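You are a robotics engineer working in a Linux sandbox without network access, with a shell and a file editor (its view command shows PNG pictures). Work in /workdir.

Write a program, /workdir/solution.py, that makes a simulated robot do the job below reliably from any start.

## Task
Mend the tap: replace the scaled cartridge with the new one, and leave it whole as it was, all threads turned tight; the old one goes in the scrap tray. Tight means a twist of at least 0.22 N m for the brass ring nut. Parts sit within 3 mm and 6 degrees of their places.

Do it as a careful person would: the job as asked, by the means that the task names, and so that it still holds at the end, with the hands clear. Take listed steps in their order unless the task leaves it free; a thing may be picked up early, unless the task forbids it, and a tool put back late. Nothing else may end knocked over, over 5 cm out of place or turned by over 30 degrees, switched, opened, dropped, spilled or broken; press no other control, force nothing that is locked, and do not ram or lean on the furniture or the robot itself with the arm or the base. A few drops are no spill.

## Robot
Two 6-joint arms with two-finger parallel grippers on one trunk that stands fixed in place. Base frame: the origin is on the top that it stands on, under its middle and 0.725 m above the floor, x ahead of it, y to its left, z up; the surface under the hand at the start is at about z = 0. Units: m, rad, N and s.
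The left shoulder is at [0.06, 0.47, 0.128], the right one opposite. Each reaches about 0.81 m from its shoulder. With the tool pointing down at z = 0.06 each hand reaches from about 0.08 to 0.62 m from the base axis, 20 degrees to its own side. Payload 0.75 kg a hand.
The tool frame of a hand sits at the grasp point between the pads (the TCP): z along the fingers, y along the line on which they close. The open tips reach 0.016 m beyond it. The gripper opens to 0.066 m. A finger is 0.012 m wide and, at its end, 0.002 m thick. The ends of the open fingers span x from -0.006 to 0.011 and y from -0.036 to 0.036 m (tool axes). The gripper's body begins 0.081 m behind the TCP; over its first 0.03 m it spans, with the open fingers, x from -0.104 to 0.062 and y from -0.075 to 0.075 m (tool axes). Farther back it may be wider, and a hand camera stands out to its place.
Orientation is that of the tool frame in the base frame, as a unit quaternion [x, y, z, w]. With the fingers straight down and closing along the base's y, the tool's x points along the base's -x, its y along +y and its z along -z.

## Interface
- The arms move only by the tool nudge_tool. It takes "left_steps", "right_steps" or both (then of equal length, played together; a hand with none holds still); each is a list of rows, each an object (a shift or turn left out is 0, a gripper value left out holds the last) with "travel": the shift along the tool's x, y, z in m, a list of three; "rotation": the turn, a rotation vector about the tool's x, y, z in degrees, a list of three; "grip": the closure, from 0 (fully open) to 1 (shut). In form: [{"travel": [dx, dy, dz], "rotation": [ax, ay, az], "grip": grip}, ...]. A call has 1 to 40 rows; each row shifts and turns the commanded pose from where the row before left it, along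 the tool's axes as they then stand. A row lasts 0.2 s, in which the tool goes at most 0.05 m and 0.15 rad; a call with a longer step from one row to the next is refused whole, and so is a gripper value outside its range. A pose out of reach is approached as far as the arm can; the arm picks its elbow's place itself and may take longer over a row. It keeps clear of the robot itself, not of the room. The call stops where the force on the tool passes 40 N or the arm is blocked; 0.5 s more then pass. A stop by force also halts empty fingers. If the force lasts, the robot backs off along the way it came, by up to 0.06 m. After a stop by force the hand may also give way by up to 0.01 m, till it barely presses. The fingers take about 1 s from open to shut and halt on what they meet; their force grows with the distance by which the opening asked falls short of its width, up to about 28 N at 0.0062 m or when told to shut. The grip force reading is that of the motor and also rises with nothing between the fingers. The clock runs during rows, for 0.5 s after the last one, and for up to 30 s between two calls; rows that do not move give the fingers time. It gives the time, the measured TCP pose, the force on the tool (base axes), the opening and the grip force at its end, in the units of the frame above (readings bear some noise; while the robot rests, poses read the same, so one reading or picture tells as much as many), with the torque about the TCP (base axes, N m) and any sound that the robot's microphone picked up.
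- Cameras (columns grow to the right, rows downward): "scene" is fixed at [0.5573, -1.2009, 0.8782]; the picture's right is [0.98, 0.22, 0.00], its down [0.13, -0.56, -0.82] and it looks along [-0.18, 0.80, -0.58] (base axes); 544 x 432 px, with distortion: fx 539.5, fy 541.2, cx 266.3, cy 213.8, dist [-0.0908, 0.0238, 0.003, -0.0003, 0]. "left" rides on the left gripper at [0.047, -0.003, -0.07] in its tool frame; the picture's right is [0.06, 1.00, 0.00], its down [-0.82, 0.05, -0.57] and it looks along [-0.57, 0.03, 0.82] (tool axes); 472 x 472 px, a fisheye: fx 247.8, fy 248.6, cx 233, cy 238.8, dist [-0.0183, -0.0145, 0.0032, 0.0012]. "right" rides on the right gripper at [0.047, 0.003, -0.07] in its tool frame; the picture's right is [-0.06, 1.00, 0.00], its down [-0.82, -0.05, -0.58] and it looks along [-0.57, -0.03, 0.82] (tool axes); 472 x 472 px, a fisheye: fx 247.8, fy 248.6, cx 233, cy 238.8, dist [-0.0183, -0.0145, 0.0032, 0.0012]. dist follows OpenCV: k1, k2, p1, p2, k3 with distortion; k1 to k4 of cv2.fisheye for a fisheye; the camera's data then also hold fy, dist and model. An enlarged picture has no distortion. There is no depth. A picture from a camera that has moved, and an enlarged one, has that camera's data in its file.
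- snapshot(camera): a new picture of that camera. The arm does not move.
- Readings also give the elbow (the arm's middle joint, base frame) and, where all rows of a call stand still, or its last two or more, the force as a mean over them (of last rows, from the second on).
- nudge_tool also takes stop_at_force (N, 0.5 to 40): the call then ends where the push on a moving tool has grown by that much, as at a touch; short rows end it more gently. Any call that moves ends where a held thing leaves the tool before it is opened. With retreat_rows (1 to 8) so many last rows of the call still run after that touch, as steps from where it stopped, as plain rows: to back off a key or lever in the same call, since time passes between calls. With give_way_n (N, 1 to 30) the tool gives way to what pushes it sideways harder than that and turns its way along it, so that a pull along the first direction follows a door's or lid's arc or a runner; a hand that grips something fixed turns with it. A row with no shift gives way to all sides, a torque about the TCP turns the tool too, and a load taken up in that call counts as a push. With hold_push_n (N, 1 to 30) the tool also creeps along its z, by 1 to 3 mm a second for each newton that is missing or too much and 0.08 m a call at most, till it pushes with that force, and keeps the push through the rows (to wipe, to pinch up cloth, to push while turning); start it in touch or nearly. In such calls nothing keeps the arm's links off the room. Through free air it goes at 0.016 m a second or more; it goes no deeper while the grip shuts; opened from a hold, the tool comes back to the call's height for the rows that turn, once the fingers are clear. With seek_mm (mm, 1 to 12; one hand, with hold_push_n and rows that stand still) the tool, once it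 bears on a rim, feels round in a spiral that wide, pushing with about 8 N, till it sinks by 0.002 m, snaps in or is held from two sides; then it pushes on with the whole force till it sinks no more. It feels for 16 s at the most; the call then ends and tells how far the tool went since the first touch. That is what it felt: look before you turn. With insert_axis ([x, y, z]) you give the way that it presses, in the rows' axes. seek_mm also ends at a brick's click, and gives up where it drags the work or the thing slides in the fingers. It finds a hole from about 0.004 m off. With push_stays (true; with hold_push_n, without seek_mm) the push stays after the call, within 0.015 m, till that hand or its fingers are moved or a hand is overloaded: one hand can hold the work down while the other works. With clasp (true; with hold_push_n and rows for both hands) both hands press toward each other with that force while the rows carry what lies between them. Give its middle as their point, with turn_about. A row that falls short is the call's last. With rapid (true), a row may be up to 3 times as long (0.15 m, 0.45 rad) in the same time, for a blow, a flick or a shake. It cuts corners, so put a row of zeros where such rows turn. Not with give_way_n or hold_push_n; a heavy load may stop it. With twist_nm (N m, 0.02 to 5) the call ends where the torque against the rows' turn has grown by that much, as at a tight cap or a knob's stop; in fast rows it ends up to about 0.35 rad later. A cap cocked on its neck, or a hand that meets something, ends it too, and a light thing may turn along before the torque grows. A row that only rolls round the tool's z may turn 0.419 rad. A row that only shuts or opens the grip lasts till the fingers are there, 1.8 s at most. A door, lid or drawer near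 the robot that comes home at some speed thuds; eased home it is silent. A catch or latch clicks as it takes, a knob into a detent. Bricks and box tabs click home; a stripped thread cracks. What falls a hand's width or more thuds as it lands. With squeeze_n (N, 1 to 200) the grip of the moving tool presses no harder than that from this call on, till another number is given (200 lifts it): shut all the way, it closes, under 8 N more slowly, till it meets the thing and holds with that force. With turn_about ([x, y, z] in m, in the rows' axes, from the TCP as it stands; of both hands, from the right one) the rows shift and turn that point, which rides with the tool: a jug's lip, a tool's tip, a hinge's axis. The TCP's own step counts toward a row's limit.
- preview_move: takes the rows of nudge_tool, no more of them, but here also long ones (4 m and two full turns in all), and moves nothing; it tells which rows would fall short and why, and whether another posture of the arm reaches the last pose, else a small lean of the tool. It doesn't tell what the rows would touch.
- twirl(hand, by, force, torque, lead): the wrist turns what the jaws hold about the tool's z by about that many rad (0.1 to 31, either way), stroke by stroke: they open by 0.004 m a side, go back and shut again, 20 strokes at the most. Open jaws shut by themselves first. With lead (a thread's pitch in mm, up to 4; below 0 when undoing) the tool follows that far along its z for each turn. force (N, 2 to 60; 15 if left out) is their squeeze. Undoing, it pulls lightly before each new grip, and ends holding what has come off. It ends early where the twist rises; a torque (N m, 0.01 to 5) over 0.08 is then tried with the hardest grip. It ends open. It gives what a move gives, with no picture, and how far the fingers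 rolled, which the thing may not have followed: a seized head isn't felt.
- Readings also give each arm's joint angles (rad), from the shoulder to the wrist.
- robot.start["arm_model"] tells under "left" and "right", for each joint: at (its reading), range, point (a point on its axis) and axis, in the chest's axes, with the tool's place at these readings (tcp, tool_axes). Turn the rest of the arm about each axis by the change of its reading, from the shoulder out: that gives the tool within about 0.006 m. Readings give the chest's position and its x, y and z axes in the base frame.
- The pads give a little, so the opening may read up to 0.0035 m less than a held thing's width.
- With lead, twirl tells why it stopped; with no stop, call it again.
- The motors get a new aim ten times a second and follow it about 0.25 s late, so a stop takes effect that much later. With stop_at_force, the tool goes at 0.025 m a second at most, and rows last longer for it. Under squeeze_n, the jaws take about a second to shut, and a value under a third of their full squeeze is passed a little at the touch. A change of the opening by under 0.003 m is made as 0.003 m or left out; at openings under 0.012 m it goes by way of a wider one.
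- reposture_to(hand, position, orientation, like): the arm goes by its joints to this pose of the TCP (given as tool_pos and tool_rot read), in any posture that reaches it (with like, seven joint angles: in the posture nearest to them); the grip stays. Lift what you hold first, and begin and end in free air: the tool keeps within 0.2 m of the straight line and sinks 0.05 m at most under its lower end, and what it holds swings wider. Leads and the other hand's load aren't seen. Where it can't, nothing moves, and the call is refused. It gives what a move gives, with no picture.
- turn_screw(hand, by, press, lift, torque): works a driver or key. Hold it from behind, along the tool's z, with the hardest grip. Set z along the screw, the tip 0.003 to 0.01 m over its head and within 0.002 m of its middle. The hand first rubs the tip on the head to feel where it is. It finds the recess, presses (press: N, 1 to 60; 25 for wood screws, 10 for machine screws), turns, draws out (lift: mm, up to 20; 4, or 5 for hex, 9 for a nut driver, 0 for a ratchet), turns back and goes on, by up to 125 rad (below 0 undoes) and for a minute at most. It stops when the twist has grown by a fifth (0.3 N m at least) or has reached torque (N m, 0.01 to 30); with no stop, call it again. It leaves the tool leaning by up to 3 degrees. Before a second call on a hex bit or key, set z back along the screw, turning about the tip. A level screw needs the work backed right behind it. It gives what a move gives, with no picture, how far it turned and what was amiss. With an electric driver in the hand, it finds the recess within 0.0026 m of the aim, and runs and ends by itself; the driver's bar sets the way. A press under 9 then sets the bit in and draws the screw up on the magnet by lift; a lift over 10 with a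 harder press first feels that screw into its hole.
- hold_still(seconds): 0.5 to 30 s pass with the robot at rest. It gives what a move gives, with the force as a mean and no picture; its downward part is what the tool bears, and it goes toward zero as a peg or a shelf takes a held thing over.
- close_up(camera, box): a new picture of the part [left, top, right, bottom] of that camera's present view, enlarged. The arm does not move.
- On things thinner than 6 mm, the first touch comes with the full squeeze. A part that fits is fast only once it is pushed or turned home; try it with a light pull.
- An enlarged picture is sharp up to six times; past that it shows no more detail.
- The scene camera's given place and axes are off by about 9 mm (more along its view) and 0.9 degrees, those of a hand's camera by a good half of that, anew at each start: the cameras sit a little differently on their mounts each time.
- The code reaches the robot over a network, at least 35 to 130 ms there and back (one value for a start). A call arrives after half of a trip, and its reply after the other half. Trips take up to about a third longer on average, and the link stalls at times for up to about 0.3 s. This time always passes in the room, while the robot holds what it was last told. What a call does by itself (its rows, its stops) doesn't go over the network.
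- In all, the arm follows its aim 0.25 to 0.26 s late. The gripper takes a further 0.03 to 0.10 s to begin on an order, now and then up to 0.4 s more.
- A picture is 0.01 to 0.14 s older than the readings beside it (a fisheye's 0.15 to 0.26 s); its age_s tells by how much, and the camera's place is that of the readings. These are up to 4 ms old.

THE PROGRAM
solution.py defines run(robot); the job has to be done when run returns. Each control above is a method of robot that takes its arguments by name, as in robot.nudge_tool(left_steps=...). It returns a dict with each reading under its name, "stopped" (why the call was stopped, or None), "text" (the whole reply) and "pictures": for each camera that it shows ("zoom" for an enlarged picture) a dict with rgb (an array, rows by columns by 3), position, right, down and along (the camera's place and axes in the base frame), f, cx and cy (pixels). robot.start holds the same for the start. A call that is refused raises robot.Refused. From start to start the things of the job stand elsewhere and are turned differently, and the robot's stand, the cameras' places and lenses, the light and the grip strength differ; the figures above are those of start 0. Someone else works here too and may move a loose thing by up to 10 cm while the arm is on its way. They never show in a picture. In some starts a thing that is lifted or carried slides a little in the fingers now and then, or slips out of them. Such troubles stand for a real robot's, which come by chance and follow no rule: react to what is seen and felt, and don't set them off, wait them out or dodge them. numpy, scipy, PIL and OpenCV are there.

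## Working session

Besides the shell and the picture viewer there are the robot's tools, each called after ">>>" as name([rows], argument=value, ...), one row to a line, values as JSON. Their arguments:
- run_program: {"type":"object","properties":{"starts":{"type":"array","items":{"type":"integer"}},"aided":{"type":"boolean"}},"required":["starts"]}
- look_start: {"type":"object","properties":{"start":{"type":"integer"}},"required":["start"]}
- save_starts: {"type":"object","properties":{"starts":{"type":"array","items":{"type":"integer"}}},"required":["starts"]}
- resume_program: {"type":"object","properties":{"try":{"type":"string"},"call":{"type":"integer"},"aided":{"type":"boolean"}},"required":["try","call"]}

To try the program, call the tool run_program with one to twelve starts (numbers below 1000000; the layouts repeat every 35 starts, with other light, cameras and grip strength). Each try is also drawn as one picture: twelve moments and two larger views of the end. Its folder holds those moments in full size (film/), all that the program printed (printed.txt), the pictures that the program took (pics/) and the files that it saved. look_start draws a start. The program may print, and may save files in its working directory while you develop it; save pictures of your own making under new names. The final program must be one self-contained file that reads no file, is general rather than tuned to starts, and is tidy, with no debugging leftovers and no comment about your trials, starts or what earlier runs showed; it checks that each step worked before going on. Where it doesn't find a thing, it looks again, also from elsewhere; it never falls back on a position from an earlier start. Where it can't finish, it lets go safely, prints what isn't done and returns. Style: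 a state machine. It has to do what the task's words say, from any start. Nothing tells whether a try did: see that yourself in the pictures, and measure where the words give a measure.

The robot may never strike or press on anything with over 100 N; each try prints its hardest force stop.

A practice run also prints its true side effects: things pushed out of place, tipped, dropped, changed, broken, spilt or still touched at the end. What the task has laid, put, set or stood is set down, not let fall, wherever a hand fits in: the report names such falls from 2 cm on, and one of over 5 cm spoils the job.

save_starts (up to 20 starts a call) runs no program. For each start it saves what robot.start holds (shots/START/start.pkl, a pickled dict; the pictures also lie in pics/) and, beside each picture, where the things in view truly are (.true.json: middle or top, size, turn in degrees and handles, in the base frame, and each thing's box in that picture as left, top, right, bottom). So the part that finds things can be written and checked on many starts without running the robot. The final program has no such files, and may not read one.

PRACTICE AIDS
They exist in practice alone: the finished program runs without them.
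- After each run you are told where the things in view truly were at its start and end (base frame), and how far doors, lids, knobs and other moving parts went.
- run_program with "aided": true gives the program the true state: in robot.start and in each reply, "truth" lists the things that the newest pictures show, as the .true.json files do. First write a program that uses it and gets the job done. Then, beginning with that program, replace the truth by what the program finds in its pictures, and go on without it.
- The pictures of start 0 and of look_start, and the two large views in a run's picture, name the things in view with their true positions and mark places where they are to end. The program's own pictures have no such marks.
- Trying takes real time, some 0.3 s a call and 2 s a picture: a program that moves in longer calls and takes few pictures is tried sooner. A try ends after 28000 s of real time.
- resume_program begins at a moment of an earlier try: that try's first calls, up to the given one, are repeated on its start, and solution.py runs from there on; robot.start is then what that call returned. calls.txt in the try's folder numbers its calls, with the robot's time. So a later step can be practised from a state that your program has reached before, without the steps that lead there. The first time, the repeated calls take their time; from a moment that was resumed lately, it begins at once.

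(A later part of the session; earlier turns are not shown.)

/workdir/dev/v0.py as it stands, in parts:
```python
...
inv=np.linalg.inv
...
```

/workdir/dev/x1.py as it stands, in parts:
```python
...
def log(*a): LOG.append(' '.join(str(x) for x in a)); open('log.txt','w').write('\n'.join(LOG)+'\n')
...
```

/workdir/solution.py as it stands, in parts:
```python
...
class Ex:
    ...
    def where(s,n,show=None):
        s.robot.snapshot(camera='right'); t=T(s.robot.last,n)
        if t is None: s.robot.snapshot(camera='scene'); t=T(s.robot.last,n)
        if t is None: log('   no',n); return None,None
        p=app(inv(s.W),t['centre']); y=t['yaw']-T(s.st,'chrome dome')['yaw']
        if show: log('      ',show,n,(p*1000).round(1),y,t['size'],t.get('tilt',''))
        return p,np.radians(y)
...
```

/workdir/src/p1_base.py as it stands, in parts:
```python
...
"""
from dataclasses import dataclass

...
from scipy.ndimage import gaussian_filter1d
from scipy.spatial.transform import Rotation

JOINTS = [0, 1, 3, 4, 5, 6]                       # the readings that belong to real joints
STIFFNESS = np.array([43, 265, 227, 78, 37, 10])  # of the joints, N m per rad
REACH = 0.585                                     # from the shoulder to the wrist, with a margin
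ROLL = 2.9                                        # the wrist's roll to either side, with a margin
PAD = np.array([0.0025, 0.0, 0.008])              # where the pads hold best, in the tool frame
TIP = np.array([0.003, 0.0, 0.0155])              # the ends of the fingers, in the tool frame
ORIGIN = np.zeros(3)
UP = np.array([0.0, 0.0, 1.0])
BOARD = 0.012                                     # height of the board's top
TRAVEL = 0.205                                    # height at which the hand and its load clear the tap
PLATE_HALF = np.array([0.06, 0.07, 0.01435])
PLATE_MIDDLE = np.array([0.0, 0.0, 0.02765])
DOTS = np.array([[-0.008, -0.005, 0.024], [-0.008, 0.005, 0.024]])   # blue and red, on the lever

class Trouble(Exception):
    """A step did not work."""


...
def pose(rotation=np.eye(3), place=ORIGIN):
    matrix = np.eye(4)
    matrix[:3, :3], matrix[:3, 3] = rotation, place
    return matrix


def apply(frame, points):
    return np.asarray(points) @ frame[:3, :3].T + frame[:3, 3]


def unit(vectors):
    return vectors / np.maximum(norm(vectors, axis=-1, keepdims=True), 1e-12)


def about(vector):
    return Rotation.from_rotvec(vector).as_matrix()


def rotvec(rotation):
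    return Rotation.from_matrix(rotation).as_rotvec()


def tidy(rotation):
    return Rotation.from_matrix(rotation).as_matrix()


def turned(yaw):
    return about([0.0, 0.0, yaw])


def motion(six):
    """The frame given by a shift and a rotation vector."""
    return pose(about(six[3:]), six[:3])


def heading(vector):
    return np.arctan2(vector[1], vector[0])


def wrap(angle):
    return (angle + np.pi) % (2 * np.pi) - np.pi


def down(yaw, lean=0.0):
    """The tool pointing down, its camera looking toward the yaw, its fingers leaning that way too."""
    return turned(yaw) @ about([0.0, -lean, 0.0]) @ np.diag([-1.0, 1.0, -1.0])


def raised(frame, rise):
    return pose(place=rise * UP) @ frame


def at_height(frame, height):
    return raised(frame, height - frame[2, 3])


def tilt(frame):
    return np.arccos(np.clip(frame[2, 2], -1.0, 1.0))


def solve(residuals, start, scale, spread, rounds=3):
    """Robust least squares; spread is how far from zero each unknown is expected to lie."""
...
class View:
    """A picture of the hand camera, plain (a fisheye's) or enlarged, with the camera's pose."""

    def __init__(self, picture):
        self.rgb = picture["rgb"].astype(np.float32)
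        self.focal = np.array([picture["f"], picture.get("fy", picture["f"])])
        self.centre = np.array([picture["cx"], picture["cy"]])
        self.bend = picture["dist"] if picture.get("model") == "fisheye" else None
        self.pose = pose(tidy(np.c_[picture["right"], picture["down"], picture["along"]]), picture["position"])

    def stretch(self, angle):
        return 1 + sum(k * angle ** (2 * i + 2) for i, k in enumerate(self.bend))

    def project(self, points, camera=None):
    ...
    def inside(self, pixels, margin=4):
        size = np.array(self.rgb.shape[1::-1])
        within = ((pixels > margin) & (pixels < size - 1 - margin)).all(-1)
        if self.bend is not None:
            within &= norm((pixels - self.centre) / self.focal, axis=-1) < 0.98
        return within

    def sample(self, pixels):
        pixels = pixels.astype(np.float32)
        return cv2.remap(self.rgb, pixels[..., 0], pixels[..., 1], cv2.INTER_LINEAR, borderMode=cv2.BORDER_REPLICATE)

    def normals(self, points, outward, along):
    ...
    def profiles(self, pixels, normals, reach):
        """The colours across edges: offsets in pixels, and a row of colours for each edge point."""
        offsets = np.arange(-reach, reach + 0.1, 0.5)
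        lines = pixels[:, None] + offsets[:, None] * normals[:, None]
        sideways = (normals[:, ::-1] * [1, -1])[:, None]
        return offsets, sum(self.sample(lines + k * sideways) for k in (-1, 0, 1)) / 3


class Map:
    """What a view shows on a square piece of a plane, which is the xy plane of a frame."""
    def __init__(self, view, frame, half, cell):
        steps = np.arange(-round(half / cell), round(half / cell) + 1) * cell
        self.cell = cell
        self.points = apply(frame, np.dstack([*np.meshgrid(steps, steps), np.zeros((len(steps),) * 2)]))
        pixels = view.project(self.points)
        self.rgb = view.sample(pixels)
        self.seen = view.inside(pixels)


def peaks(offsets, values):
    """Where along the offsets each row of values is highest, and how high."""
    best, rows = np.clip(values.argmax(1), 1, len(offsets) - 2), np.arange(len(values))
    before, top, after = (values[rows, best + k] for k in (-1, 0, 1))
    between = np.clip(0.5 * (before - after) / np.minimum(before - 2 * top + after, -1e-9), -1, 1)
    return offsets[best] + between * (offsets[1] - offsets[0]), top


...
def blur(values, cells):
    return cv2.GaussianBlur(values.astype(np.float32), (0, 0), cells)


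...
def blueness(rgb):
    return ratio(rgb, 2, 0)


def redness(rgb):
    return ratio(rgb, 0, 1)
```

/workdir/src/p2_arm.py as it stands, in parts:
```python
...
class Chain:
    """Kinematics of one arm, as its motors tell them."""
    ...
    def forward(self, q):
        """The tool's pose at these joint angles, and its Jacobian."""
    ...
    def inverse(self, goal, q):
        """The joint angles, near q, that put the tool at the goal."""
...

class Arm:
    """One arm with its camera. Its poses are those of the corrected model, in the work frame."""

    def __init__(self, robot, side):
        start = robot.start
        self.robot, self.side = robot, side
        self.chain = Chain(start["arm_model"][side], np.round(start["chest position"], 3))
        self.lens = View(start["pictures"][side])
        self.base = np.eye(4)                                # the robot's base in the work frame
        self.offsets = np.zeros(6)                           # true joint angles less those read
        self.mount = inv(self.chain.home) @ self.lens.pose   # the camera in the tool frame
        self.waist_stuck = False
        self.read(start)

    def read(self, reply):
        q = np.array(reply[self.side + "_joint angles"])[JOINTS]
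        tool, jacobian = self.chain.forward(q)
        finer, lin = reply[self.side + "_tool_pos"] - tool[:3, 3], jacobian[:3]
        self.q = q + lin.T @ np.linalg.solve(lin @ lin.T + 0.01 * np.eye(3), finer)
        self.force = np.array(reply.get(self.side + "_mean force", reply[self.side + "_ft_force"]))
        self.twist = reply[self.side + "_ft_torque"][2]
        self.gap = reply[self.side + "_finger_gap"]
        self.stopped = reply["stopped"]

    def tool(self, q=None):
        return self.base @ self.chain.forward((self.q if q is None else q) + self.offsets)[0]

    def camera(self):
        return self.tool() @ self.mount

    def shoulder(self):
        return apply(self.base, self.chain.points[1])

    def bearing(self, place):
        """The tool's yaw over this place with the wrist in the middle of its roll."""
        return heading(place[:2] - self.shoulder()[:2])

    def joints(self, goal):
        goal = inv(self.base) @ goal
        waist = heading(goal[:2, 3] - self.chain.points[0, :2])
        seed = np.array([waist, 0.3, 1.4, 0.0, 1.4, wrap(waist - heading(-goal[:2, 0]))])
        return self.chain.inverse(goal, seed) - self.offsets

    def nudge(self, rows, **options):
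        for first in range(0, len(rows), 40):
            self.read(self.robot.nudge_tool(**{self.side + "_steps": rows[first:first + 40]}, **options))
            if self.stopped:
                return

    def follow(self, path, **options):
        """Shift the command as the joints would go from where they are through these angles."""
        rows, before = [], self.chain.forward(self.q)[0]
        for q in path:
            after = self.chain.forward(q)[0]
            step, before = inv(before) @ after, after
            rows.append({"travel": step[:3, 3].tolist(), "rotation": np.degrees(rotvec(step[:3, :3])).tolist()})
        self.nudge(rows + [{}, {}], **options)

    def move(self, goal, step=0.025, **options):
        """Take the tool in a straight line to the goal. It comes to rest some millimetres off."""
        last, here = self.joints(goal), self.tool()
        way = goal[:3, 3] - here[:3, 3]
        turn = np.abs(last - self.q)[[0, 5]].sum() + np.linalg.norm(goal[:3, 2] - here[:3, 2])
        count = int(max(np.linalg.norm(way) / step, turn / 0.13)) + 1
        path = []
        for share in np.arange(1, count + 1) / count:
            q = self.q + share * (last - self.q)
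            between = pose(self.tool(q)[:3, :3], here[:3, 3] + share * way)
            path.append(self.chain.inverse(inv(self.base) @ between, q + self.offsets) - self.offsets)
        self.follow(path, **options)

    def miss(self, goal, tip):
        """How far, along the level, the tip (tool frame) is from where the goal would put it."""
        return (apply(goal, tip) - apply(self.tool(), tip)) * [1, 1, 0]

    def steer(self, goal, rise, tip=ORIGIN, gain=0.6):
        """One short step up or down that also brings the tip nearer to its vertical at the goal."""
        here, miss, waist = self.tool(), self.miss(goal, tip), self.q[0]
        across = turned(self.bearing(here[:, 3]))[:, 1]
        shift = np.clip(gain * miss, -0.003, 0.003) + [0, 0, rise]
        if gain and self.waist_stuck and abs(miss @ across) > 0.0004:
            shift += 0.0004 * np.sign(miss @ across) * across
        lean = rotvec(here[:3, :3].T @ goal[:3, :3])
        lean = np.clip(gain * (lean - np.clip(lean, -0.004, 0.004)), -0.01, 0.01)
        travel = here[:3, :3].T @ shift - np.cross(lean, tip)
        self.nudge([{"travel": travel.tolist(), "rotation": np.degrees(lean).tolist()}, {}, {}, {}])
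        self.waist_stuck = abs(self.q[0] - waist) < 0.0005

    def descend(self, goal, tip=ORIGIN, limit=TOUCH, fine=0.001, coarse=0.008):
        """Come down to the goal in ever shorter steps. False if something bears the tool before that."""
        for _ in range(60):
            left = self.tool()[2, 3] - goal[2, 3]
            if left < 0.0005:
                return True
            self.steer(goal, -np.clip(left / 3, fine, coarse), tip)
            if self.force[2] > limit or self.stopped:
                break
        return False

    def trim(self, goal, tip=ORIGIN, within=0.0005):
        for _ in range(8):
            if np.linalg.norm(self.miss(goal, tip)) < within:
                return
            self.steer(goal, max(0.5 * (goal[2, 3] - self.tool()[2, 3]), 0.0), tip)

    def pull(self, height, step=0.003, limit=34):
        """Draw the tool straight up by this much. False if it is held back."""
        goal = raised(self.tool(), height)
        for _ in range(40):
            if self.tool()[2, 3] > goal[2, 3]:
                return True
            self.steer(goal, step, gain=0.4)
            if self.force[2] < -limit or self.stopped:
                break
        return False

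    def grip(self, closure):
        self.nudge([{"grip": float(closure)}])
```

View /workdir/pics/a.png

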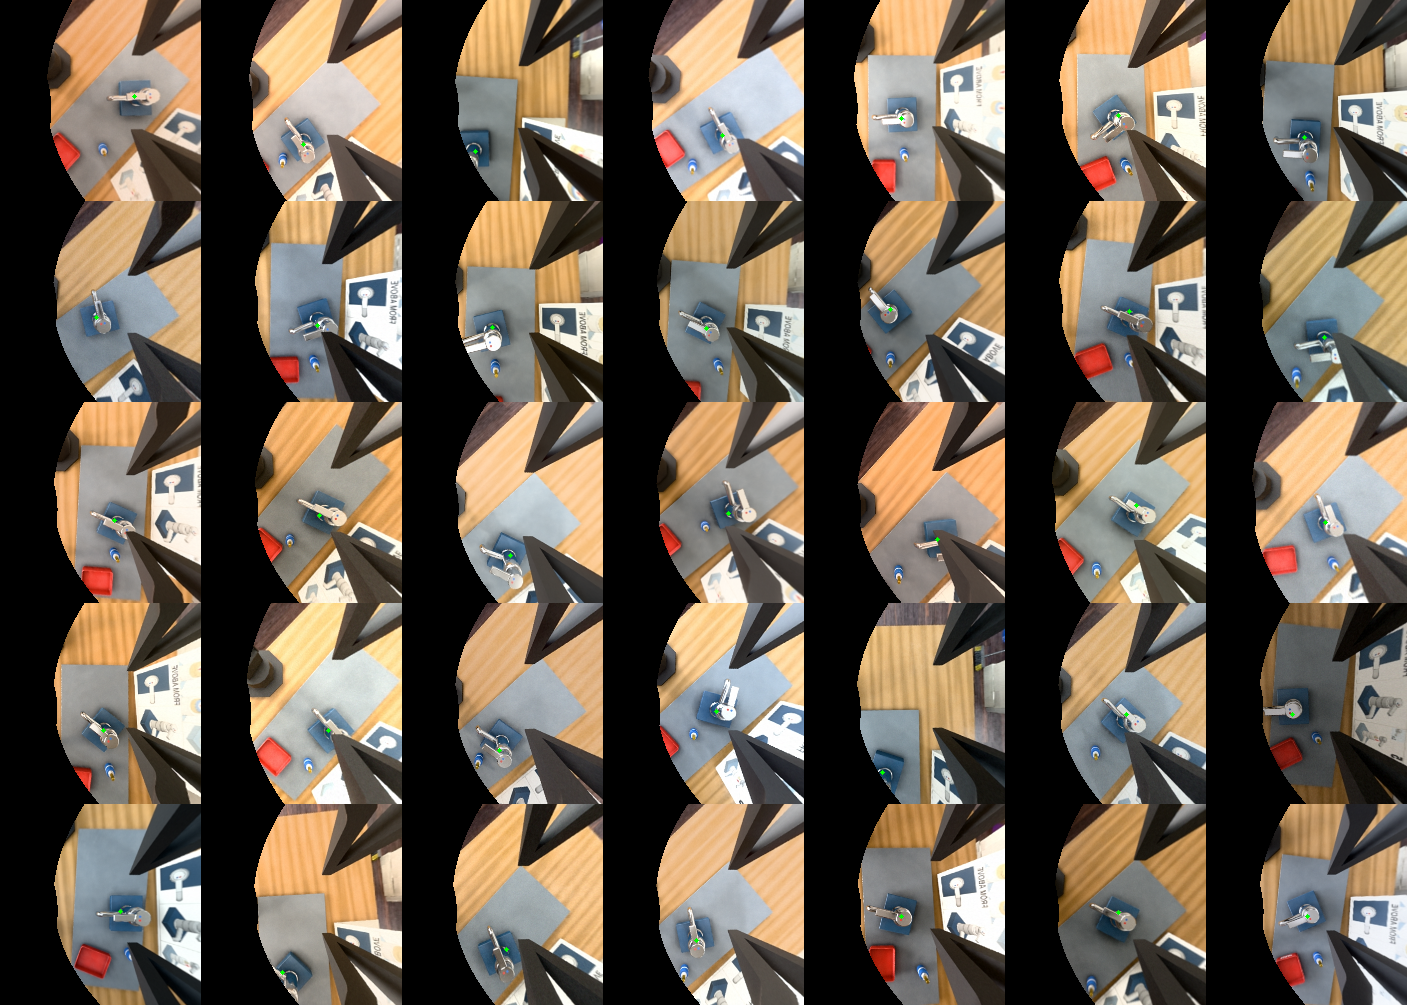

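```bash
cd /workdir/src; cat > p3_parts.py <<'E'


# ---------------------------------------------------------------- the parts and their outlines

@dataclass(eq=False)
class Part:
    """A round part. Its frame lies in the middle of its foot, z up; the lever's handle is toward -x."""
    name: str
    solids: tuple        # cylinders that hide what is behind them: radius, bottom, top
    rings: tuple         # round edges: radius, height, fillet
    width: float         # the opening of the fingers that hold it
    hold: float          # the height on it at which the pads take it
    seat: float          # the height of its foot in the tap
    rim: float           # the height of its foot where it may first catch on the way in

    @property
    def radius(self):
        return self.solids[0][0]

    @property
    def height(self):
        return self.solids[-1][2]


CARTRIDGE = dict(solids=((0.0175, 0.0, 0.035), (0.011, 0.035, 0.042), (0.0058, 0.042, 0.063)),
                 rings=((0.0175, 0.0, 0), (0.0172, 0.035, 0), (0.011, 0.035, 0), (0.0054, 0.063, 0)),
                 width=0.0107, hold=0.0555, seat=0.074, rim=0.107)
OLD = Part("scaled cartridge", **CARTRIDGE)
NEW = Part("new cartridge", **CARTRIDGE)
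NUT = Part("brass ring nut", ((0.0245, 0.0, 0.014),), ((0.0245, 0.0, 0), (0.0243, 0.014, 0), (0.0115, 0.014, 0)),
           width=0.048, hold=0.011, seat=0.1035, rim=0.108)
DOME = Part("chrome dome", ((0.028, 0.0, 0.016), (0.022, 0.016, 0.023)),
            ((0.028, 0.0, 0), (0.028, 0.023, 0.008), (0.012, 0.023, 0)),
            width=0.055, hold=0.0105, seat=0.097, rim=0.114)
LEVER = Part("tap lever", ((0.021, 0.0, 0.024),), ((0.021, 0.024, 0.002), (0.0192, 0.024, 0)),
             width=0.0412, hold=0.012, seat=0.121, rim=0.137)
HANDLE = np.array([[-0.022, -0.010, 0.022], [-0.075, -0.010, 0.022], [-0.075, 0.010, 0.022], [-0.022, 0.010, 0.022]])


def behind(solids, eye, points):
    """Which points upright cylinders about the z axis hide from the eye."""
    way = points - eye
    hidden = np.zeros(points.shape[:-1], bool)
    nearest = -(way[..., :2] @ eye[:2]) / np.maximum((way[..., :2] ** 2).sum(-1), 1e-12)
    for radius, bottom, top in solids:
        ends = np.clip([(z - eye[2]) / (way[..., 2] + 1e-12) for z in (bottom, top)], 0, 1)
        share = np.clip(nearest, ends.min(0), ends.max(0))
        hidden |= (ends.min(0) < ends.max(0)) & (norm(eye[:2] + share[..., None] * way[..., :2], axis=-1) < radius)
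    return hidden


def circle(radius, spacing=0.0015):
    """Outward and tangent directions round a level circle."""
    angles = np.linspace(0, 2 * np.pi, int(2 * np.pi * radius / spacing) + 12, endpoint=False)
    outward = np.c_[np.cos(angles), np.sin(angles), 0 * angles]
    return outward, np.cross(UP, outward)


def segment(first, last, outward, spacing=0.0015):
    """Points along a straight edge, with their outward and tangent directions."""
    points = np.linspace(first, last, int(norm(last - first) / spacing) + 3)[1:-1]
    return points, np.broadcast_to(outward, points.shape), np.broadcast_to(unit(last - first), points.shape)


def outline(part, view, frame):
    """The part's edges that the view can show: points, outward and tangent directions, in the part's frame."""
    eye, edges = apply(inv(frame), view.pose[:3, 3]), []
    for radius, height, fillet in part.rings:
        outward, along = circle(radius)
        points = (radius - fillet) * outward + (height - fillet) * UP
        if fillet:
            side = unit(np.cross(points - eye, along))
            side *= np.sign(side[:, 2:])
            rounded = (side * outward).sum(1) > 0
            points, outward, along = (points + fillet * side)[rounded], side[rounded], along[rounded]
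        edges.append((points, outward, along))
    for radius, bottom, top in part.solids[:1 if part is DOME else None]:
        if norm(eye[:2]) > radius:
            for sign in (-1, 1):
                side = turned(heading(eye) + sign * np.arccos(radius / norm(eye[:2])))[:, 0]
                edges.append(segment(radius * side + bottom * UP, radius * side + top * UP, side))
    if part is LEVER:
        edges += [segment(a, b, np.cross(UP, unit(b - a)), 0.003) for a, b in zip(HANDLE, HANDLE[1:])]
        outward, along = circle(0.003)
        edges += [(dot + 0.003 * outward, outward, along) for dot in DOTS]
    points, outward, along = (np.vstack(column) for column in zip(*edges))
    cores = [(radius - 0.0007, bottom + 0.0005, top - 0.002) for radius, bottom, top in part.solids]
    shown = ~behind(cores, eye, points) & view.shows(apply(frame, points))
    return points[shown], outward[shown], along[shown]


def in_picture(view, frame, points, outward, along):
    return view.normals(apply(frame, points), outward @ frame[:3, :3].T, along @ frame[:3, :3].T)


def likeliest(part, view, frames, grain):
    """Of these poses, about a grain apart, the one that lays the part's outline on the most edges."""
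    middle = frames[len(frames) // 2]
    points, outward, along = outline(part, view, middle)
    if len(points) < 20:
        return middle
    normals = in_picture(view, middle, points, outward, along)[1]
    soft = max(0.45 * grain * view.scale(middle[:3, 3]), 1.0)
    shades = blur(np.log(view.rgb + 30), soft)
    pixels = view.project(np.array([apply(frame, points) for frame in frames]))
    steps = view.sample(pixels + soft * normals, shades) - view.sample(pixels - soft * normals, shades)
    return frames[np.tanh(norm(steps, axis=-1) / 0.2).mean(1).argmax()]


def refine(part, view, frame, axes, spread):
    """Pull the part's pose onto the edges near its outline. It may move in the given axes by about the spread.

    Gives the pose and the share of the outline that then lies on an edge."""
    scale, share = view.scale(frame[:3, 3]), 0.0
    for reach in (0.002, 0.0012, 0.0008):
        points, outward, along = outline(part, view, frame)
        if len(points) < 20:
            return frame, 0.0
        pixels, normals = in_picture(view, frame, points, outward, along)
        span = max(reach * scale, 2.0)
        offsets, colours = view.profiles(pixels, normals, round(span) + 4)
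        steps = norm(gaussian_filter1d(np.log(colours + 30), 2.0, axis=1, order=1, mode="nearest"), axis=-1)
        crests = (steps > np.roll(steps, 1, 1)) & (steps >= np.roll(steps, -1, 1)) & (np.abs(offsets) <= span)
        merit = crests * (steps > 0.012) * np.tanh(steps / 0.08) * (1.5 - (offsets / span) ** 2)
        found = merit.max(1) > 0
        marks, normals = (pixels + offsets[merit.argmax(1), None] * normals)[found], normals[found]
        local = apply(inv(axes) @ frame, points[found])

        def misses(x):
            return ((view.project(apply(axes @ motion(x), local)) - marks) * normals).sum(1) / scale

        x = solve(misses, np.zeros(6), 0.6 * reach, spread)
        frame = axes @ motion(x) @ inv(axes) @ frame
        share = (np.abs(misses(x)) < 0.0005).sum() / len(points)
    return frame, share
E
python - <<'E'
s=open('p1_base.py').read()
s=s.replace('''    """A picture of the hand camera, plain (a fisheye's) or enlarged, with the camera's pose."""

    def __init__(self, picture):
''','''    """A picture of the hand camera, plain (a fisheye's) or enlarged, with the poses of camera and hand."""

    def __init__(self, picture, arm):
''')
s=s.replace('''        self.pose = pose(tidy(np.c_[picture["right"], picture["down"], picture["along"]]), picture["position"])
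''','''        self.q, self.gap, self.tool = arm.q, arm.gap, arm.tool()
        self.pose = self.tool @ arm.mount

    def scale(self, point):
        """Pixels to the metre at this point."""
        return self.focal[0] / norm(point - self.pose[:3, 3])
''')
s=s.replace('''    def sample(self, pixels):
        pixels = pixels.astype(np.float32)
        return cv2.remap(self.rgb, pixels[..., 0], pixels[..., 1], cv2.INTER_LINEAR, borderMode=cv2.BORDER_REPLICATE)
''','''    def shows(self, points):
        """Which points lie in the picture and are not hidden by the fingers."""
        shown = self.inside(self.project(points))
        eye = apply(inv(self.tool), self.pose[:3, 3])
        way = apply(inv(self.tool), points) - eye
        for back in (-0.001, 0.001, 0.004, 0.008, 0.013, 0.019, 0.026, 0.034, 0.043, 0.053, 0.064, 0.076):
            share = (TIP[2] - back - eye[2]) / np.maximum(way[..., 2], 1e-6)
            ahead = eye[0] + share * way[..., 0] - TIP[0]
            aside = np.abs(eye[1] + share * way[..., 1]) - self.gap / 2
            shown &= ((share > 1) | (np.abs(ahead) > 0.007 + 0.33 * back)
                      | (aside < -0.0015) | (aside > 0.004 + 0.3 * back))
        return shown

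    def sample(self, pixels, image=None):
        columns, rows = np.moveaxis(pixels.astype(np.float32), -1, 0)
        image = self.rgb if image is None else image
        return cv2.remap(image, columns, rows, cv2.INTER_LINEAR, borderMode=cv2.BORDER_REPLICATE)
''')
s=s.replace('''        pixels = view.project(self.points)
        self.rgb = view.sample(pixels)
        self.seen = view.inside(pixels)
''','''        self.rgb = view.sample(view.project(self.points))
        self.seen = view.shows(self.points)
''')
open('p1_base.py','w').write(s)
E
cd ..; cat > dev/off.py <<'E'
exec(open('/workdir/src/p1_base.py').read()); exec(open('/workdir/src/p3_parts.py').read())
import pickle,json,types
np.set_printoptions(precision=2,suppress=True,linewidth=200)
def mk(pic,cam,tool,gap): return View(pic,types.SimpleNamespace(q=None,gap=gap,tool=lambda:tool,mount=inv(tool)@cam))
def draw(v,part,F,size=400,txt=''):
    h,w=v.rgb.shape[:2]; k=size/max(h,w); im=np.zeros((size,size,3),np.uint8); r=cv2.resize(v.rgb.astype(np.uint8)[...,::-1],None,fx=k,fy=k,interpolation=cv2.INTER_CUBIC); im[:r.shape[0],:r.shape[1]]=r[:size,:size]
    if F is not None:
        for u in (v.project(apply(F,outline(part,v,F)[0]))+.5)*k-.5: cv2.circle(im,(int(u[0]*16),int(u[1]*16)),12,(255,0,255),-1,cv2.LINE_AA,4)
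    cv2.putText(im,txt,(2,14),0,.45,(0,0,0),3); cv2.putText(im,txt,(2,14),0,.45,(0,255,255),1); return im
def sheet(ims,n,f='/workdir/pics/a.png'):
    ims=list(ims)
    while len(ims)%n: ims.append(0*ims[0])
    cv2.imwrite(f,np.vstack([np.hstack(ims[i:i+n]) for i in range(0,len(ims),n)]))
E
cat > /tmp/v.py <<'E'
exec(open('dev/off.py').read())
st,W,x,data,_=pickle.load(open('runs/014_start9/data.pkl','rb'))
sel={1:LEVER,3:DOME,5:NUT,7:OLD}
for i,d in enumerate(data):
    if i%2:
        for k,p in(('new',NEW),('nut',NUT),('dome',DOME),('lever over',LEVER)):
            if k in d[0]: sel[i]=p
ims=[]
for i,p in sel.items():
    tag,pic,cam,tool,gap,truth=data[i]; v=mk(pic,cam,tool,gap); t=[t for t in truth+data[i-1][5] if t['name']==p.name and 'centre' in t][0]
    F=inv(W)@pose(turned(np.radians(t['yaw']+90)),t['centre'])@pose(place=[.027*(p is LEVER),0,-p.height/2])
    g=np.arange(-8,8.1,1)/1000; F1=likeliest(p,v,[pose(place=[a,b,0])@F for a in g for b in g],.001)
    F2,sh=refine(p,v,F1,F1,[.003,.003,.001,.02,.02,.05]); print(tag,((F1-F)[:3,3]*1000),((F2-F)[:3,3]*1000).round(1),np.degrees(tilt(F2)).round(1),round(sh,2))
    if tag not in('nut','nut on','new in'): ims.append(draw(v,p,F2,400,tag))
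sheet(ims[:12],4)
E
python /tmp/v.py
```

```text
parked [-1.  0.  0.] [-0.4 -0.2 -1.4] 0.6 0.99
parked [-1.  0.  0.] [-0.9 -0.4  0. ] 1.2 0.85
parked [-1.  0.  0.] [-0.9  0.2 -0.9] 1.1 0.95
parked [2. 0. 0.] [ 1.7  0.9 -0.4] 1.8 0.91
new [0. 0. 0.] [ 1.1  0.1 -0.9] 1.3 0.88
new [0. 1. 0.] [ 0.4  0.4 -0.2] 0.3 0.85
new over [0. 0. 0.] [-0.1  0.1  0.2] 0.6 0.86
new in [-1.  0.  0.] [-0.4 -0.   0.7] 1.4 0.82
nut [-1.  0.  0.] [-0.3 -0.2 -0.9] 0.8 0.93
nut over [1. 0. 0.] [ 0.7 -0.6 -0.5] 1.0 0.95
nut on [2. 0. 0.] [ 1.6  0.3 -0.2] 0.4 0.91
nut tight [0. 0. 0.] [-0.2  0.  -0.8] 1.5 0.87
chrome dome over [1. 1. 0.] [0.8 0.7 0.1] 2.1 0.69
chrome dome in [0. 0. 0.] [ 0.1 -0.5  0.2] 1.4 0.9
tap lever over [0. 0. 0.] [ 0.   0.2 -0.5] 0.5 0.94
```

View /workdir/pics/a.png

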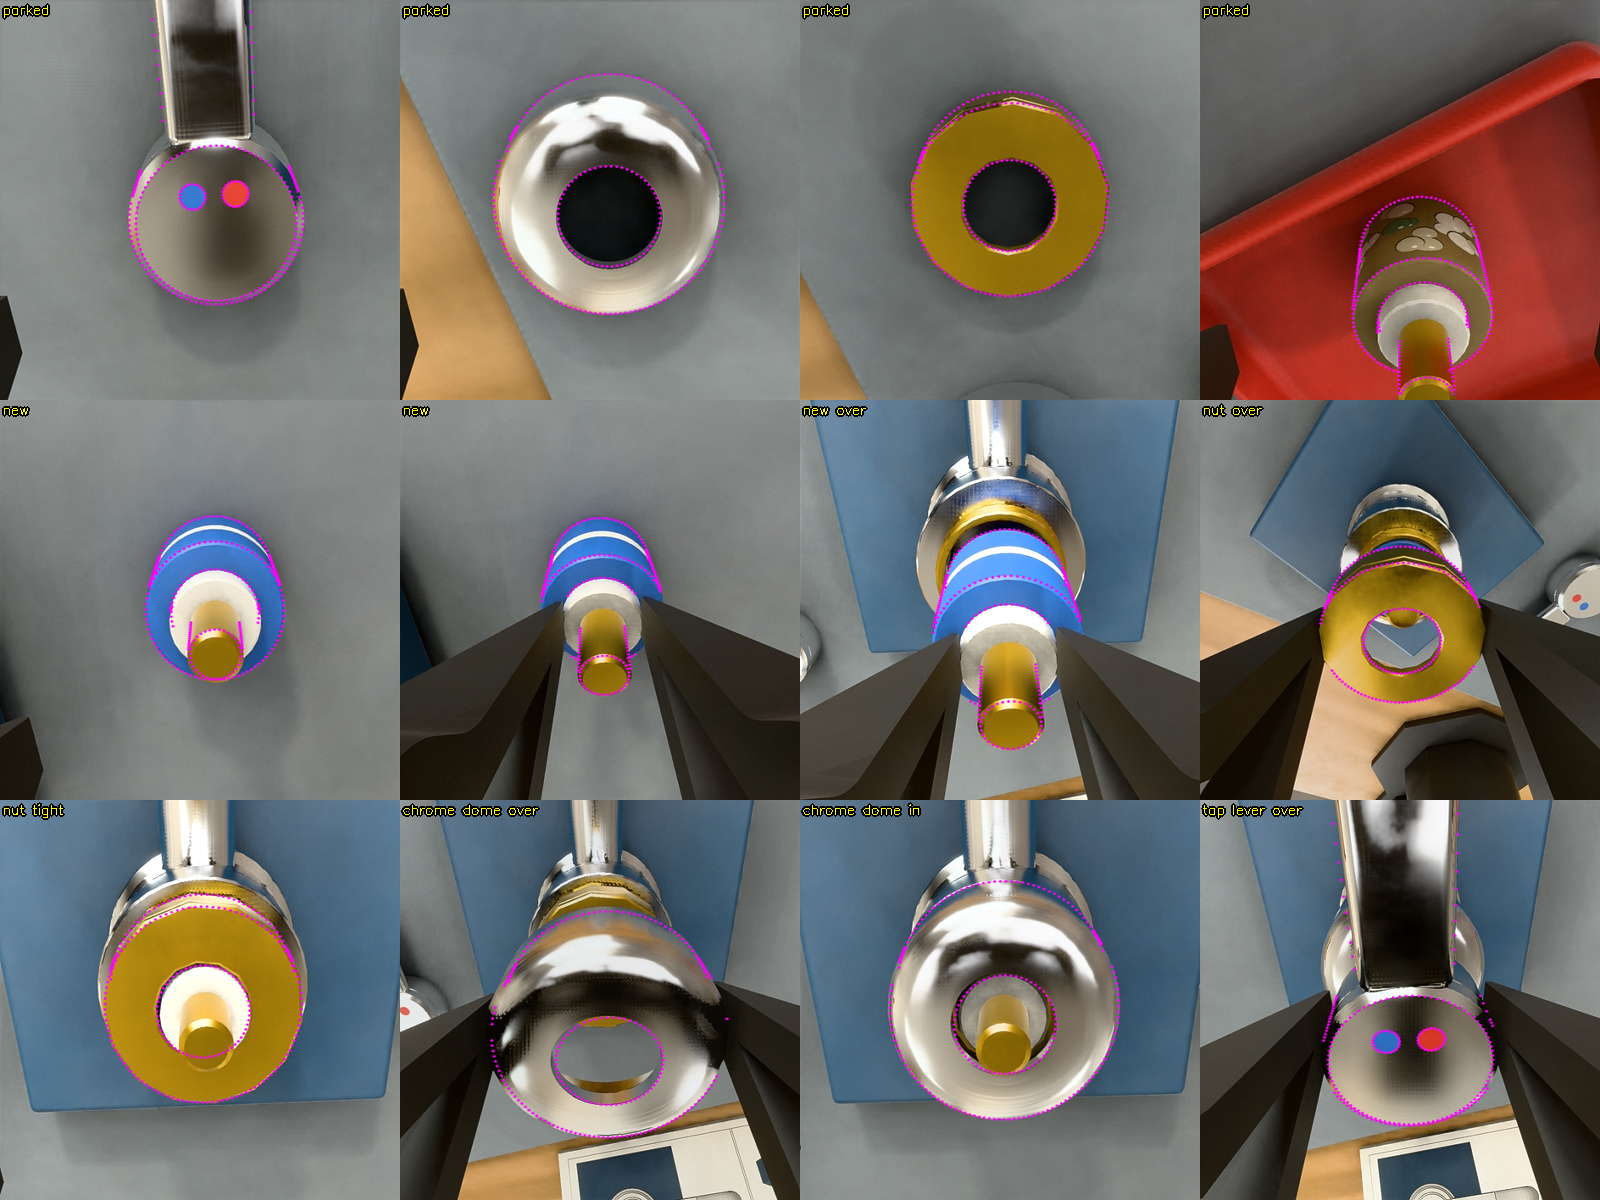

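```bash
cd /workdir/src; python - <<'E'
s=open('p2_arm.py').read()
s=s[:s.index('class Arm:')]+'''class Arm:
    """One arm with its hand camera. Its poses are the readings, corrected by what calibration found."""

    def __init__(self, robot, side):
        start = robot.start
        self.robot, self.side = robot, side
        self.chain = Chain(start["arm_model"][side], np.round(start["chest position"], 3))
        self.shoulder = self.chain.points[1]
        self.wrist = apply(inv(self.chain.home), self.chain.points[4])
        self.told_mount = inv(self.chain.home) @ told_pose(start["pictures"][side])
        self.correct(np.zeros(12))
        self.sounds = []
        self.waist_stuck = False
        self.drag = 3.0                  # what friction adds to the upward force on the way down
        self.read(start)
        self.lens = View(start["pictures"][side], self)

    # --- the model

    def correct(self, errors):
        """Take on errors of the base's height, of the joints after the waist and of the camera's mount."""
        self.lift, self.offsets = errors[0], np.r_[0.0, errors[1:6]]
        self.mount = motion(errors[6:]) @ self.told_mount

    def read(self, reply):
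        q = np.array(reply[self.side + "_joint angles"])[JOINTS]
        tool, jacobian = self.chain.forward(q)
        rounding, levers = reply[self.side + "_tool_pos"] - tool[:3, 3], jacobian[:3]
        self.q = q + levers.T @ np.linalg.solve(levers @ levers.T + 0.01 * np.eye(3), rounding)
        self.borne = reply.get(self.side + "_mean force", reply[self.side + "_ft_force"])[2]
        self.twist = reply[self.side + "_ft_torque"][2]
        self.gap = reply[self.side + "_finger_gap"]
        self.stopped = reply["stopped"]
        self.sounds += [sound for sound in ("pop", "snap") if sound in str(reply.get("heard"))]

    def tool(self, q=None):
        return raised(self.chain.forward((self.q if q is None else q) + self.offsets)[0], self.lift)

    def height(self):
        return self.tool()[2, 3]

    def bearing(self, place):
        """The tool's yaw over this place with the wrist in the middle of its roll."""
        return heading(place[:2] - self.shoulder[:2])

    def roll(self, goal):
        return wrap(self.bearing(goal[:, 3]) - yaw_of(goal))

    def joints(self, goal, near=None):
        if near is None:
            near = np.array([self.bearing(goal[:, 3]), 0.3, 1.4, 0.0, 1.4, self.roll(goal)])
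        return self.chain.inverse(raised(goal, -self.lift), near + self.offsets) - self.offsets

    def reaches(self, goal):
        return norm(apply(goal, self.wrist) - self.shoulder) < REACH

    def within_reach(self, goal):
        """The goal, drawn level toward the shoulder as far as is needed to reach it."""
        for _ in range(100):
            if self.reaches(goal):
                break
            goal = pose(place=turned(self.bearing(goal[:, 3])) @ [-0.004, 0, 0]) @ goal
        return goal

    # --- pictures

    def view(self, picture):
        self.q = self.chain.inverse(told_pose(picture) @ inv(self.told_mount), self.q)
        return View(picture, self)

    def snapshot(self):
        return self.view(self.robot.snapshot(camera=self.side)["pictures"][self.side])

    def close_up(self, middle, half):
        """An enlarged view of a box with these half sides."""
        corners = middle + np.multiply(half, [[x, y, z] for x in (-1, 1) for y in (-1, 1) for z in (-1, 1)])
        pixels = self.lens.project(corners, self.tool() @ self.mount)
        size = np.array(self.lens.rgb.shape[1::-1])
        low = np.clip(pixels.min(0), 50, size - 90)
        high = np.clip(pixels.max(0), low + 40, size - 50)
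        box = [int(edge) for edge in (*low, *high)]
        return self.view(self.robot.close_up(camera=self.side, box=box)["pictures"]["zoom"])

    # --- moves; the joints are soft, so each one shifts the command by what the measured pose lacks

    def nudge(self, rows, **options):
        for first in range(0, len(rows), 40):
            self.read(self.robot.nudge_tool(**{self.side + "_steps": rows[first:first + 40]}, **options))
            if self.stopped:
                return

    def open_to(self, gap):
        self.nudge([{"grip": float(np.clip(1 - gap / OPEN, 0, 1))}])

    def follow(self, path):
        rows, before = [], self.chain.forward(self.q)[0]
        for q in path:
            after = self.chain.forward(q)[0]
            step, before = inv(before) @ after, after
            rows.append(row(step[:3, 3], rotvec(step[:3, :3])))
        self.nudge(rows + [row()] * 2)

    def move(self, goal, step=0.025):
        """Take the tool in a straight line to the goal. It comes to rest some millimetres off."""
        last, here = self.joints(goal), self.tool()
        way = goal[:3, 3] - here[:3, 3]
        turn = np.abs(last - self.q)[[0, 5]].sum() + norm(goal[:3, 2] - here[:3, 2])
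        count = int(max(norm(way) / step, turn / 0.12)) + 1
        path = []
        for share in np.arange(1, count + 1) / count:
            q = self.q + share * (last - self.q)
            path.append(self.joints(pose(self.tool(q)[:3, :3], here[:3, 3] + share * way), q))
        self.follow(path)
        if self.stopped:
            raise Trouble(self.stopped)

    def travel(self, goal):
        """Go to the goal, or as near as the arm reaches, high enough on the way to clear everything."""
        here, goal = self.tool(), self.within_reach(goal)
        if norm(goal[:2, 3] - here[:2, 3]) > 0.03 or norm(goal[:3, :3] - here[:3, :3]) > 0.3:
            if here[2, 3] < TRAVEL - 0.02:
                self.move(self.within_reach(at_height(here, TRAVEL + 0.01)))
            if goal[2, 3] < TRAVEL:
                self.move(self.within_reach(at_height(goal, TRAVEL)))
        self.move(goal)

    def miss(self, goal, tip):
        """How far, along the level, a point of the tool frame is from where the goal would put it."""
        return (apply(goal, tip) - apply(self.tool(), tip)) * [1, 1, 0]

    def steer(self, goal, rise, tip=PAD, gain=0.6):
        """One short step up or down that also brings the tip nearer to its vertical at the goal."""
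        here, miss, waist = self.tool(), self.miss(goal, tip), self.q[0]
        across = turned(self.bearing(here[:, 3]))[:, 1]
        if self.waist_stuck and abs(miss @ across) > 0.0004:
            miss += 0.0007 * np.sign(miss @ across) * across
        shift = np.clip(gain * miss, -0.004, 0.004) + rise * UP
        lean = rotvec(here[:3, :3].T @ goal[:3, :3])
        lean = np.clip(gain * (lean - np.clip(lean, -0.004, 0.004)), -0.02, 0.02)
        self.nudge([row(here[:3, :3].T @ shift - np.cross(lean, tip), lean)] + [row()] * 3)
        self.waist_stuck = abs(self.q[0] - waist) < 0.0005

    def descend(self, goal, tip=PAD, limit=TOUCH, fine=0.002, coarse=0.008, gain=0.6):
        """Come down to the goal in ever shorter steps. False if something bears the tool before that."""
        for _ in range(60):
            left = self.height() - goal[2, 3]
            if left < 0.4 * fine:
                return True
            self.steer(goal, -np.clip(left / 3, fine, coarse), tip, gain)
            if self.borne > self.drag + limit or self.stopped:
                break
        return False

    def trim(self, goal, tip=PAD, within=0.001):
        """Steer sideways until the tip is on its vertical, without letting the arm sink."""
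        for _ in range(8):
            if norm(self.miss(goal, tip)) < within:
                return
            self.steer(goal, np.clip(0.5 * (goal[2, 3] - self.height()), 0.0, 0.002), tip)

    def pull(self, rise, limit=34.0):
        """Draw the tool straight up by this much. False if it is held back."""
        goal = raised(self.tool(), rise)
        for _ in range(40):
            if self.height() > goal[2, 3]:
                return True
            self.steer(goal, 0.003, gain=0.4)
            if self.borne < -limit or self.stopped:
                break
        return False

    def push_more(self, newtons):
        """Wind the joints up so that the tool presses straight down this much harder."""
        torques = self.chain.forward(self.q)[1][:3].T @ (-newtons * UP)
        self.follow([self.q + torques / STIFFNESS])

    def ease(self):
        """Take the push off what the tool bears on."""
        for _ in range(6):
            if self.borne > self.drag + 2:
                self.steer(self.tool(), min((self.borne - self.drag) / 3000, 0.004), gain=0.0)

    def seek(self):
        """Let a part that bears on a rim feel its way in."""
        self.nudge([row()] * 10, hold_push_n=8, seek_mm=4, insert_axis=(-self.tool()[2, :3]).tolist())

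    def spin(self, angle, step, pitch=0.0, **options):
        """Roll the tool about its own axis, following a thread of this pitch."""
        count = int(abs(angle) / step) + 1
        self.nudge([row(pitch * angle / count / (2 * np.pi) * UP, angle / count * UP)] * count, **options)

    def mean_twist(self):
        readings = [self.twist]
        for _ in range(3):
            self.read(self.robot.hold_still(seconds=0.5))
            readings.append(self.twist)
        return np.mean(readings)


def row(travel=ORIGIN, rotation=ORIGIN):
    return {"travel": travel.tolist(), "rotation": np.degrees(rotation).tolist()}


def told_pose(picture):
    return pose(tidy(np.c_[picture["right"], picture["down"], picture["along"]]), picture["position"])
'''
open('p2_arm.py','w').write(s)
s=open('p1_base.py').read()
s=s.replace('''def raised(''','''def yaw_of(frame):
    """The yaw of an upright part, or of the tool as down() takes it."""
    return wrap(heading(frame[:, 1]) - np.pi / 2)


def raised(''')
s=s.replace('''ORIGIN = np''','''OPEN = 0.066                                      # the widest opening of the fingers
TOUCH = 4.0                                       # the force, beyond friction, that counts as a touch
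ORIGIN = np''')
open('p1_base.py','w').write(s)
E
cat > p4_scene.py <<'E'


# ---------------------------------------------------------------- the plate and the lever's dots

def tap_hides(eye, points):
    """Which points (tap frame) the whole tap may hide from the eye."""
    hidden = behind(((0.031, 0.045, 0.12), (0.023, 0.12, 0.146)), eye, points)
    for x in np.arange(-0.035, -0.12, -0.013):
        bars = [(0.013, 0.06, 0.092)] + [(0.013, 0.138, 0.146)] * int(x > -0.08)
        hidden |= behind(bars, eye - [x, 0, 0], points - [x, 0, 0])
    return hidden


def plate_outline(eye, fillet=0.003):
    """The plate's silhouette from the eye: points, outward and tangent directions, in the tap frame."""
    eye, half, edges = eye - PLATE_MIDDLE, PLATE_HALF - fillet, []
    for axis, along in enumerate(np.eye(3)):
        others = [(axis + 1) % 3, (axis + 2) % 3]
        for signs in ((-1, -1), (-1, 1), (1, -1), (1, 1)):
            if (signs * eye[others] > PLATE_HALF[others]).sum() == 1:
                corner = np.zeros(3)
                corner[others] = signs
                side = unit(np.cross(corner * half - eye, along))
                side *= np.sign(side @ corner)
                middle = PLATE_MIDDLE + corner * half + fillet * side
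                edges.append(segment(middle - along * half, middle + along * half, side, 0.003))
    return [np.vstack(column) for column in zip(*edges)]


def plate_marks(view, tap, reach):
    """Where the view shows the plate's outline: its points (tap frame), their pixels and normals."""
    eye = apply(inv(tap), view.pose[:3, 3])
    points, outward, along = plate_outline(eye)
    pixels, normals = in_picture(view, tap, points, outward, along)
    offsets, colours = view.profiles(pixels, normals, reach + 3)
    fall = -gaussian_filter1d(blueness(colours), 2.5, axis=1, order=1, mode="nearest")
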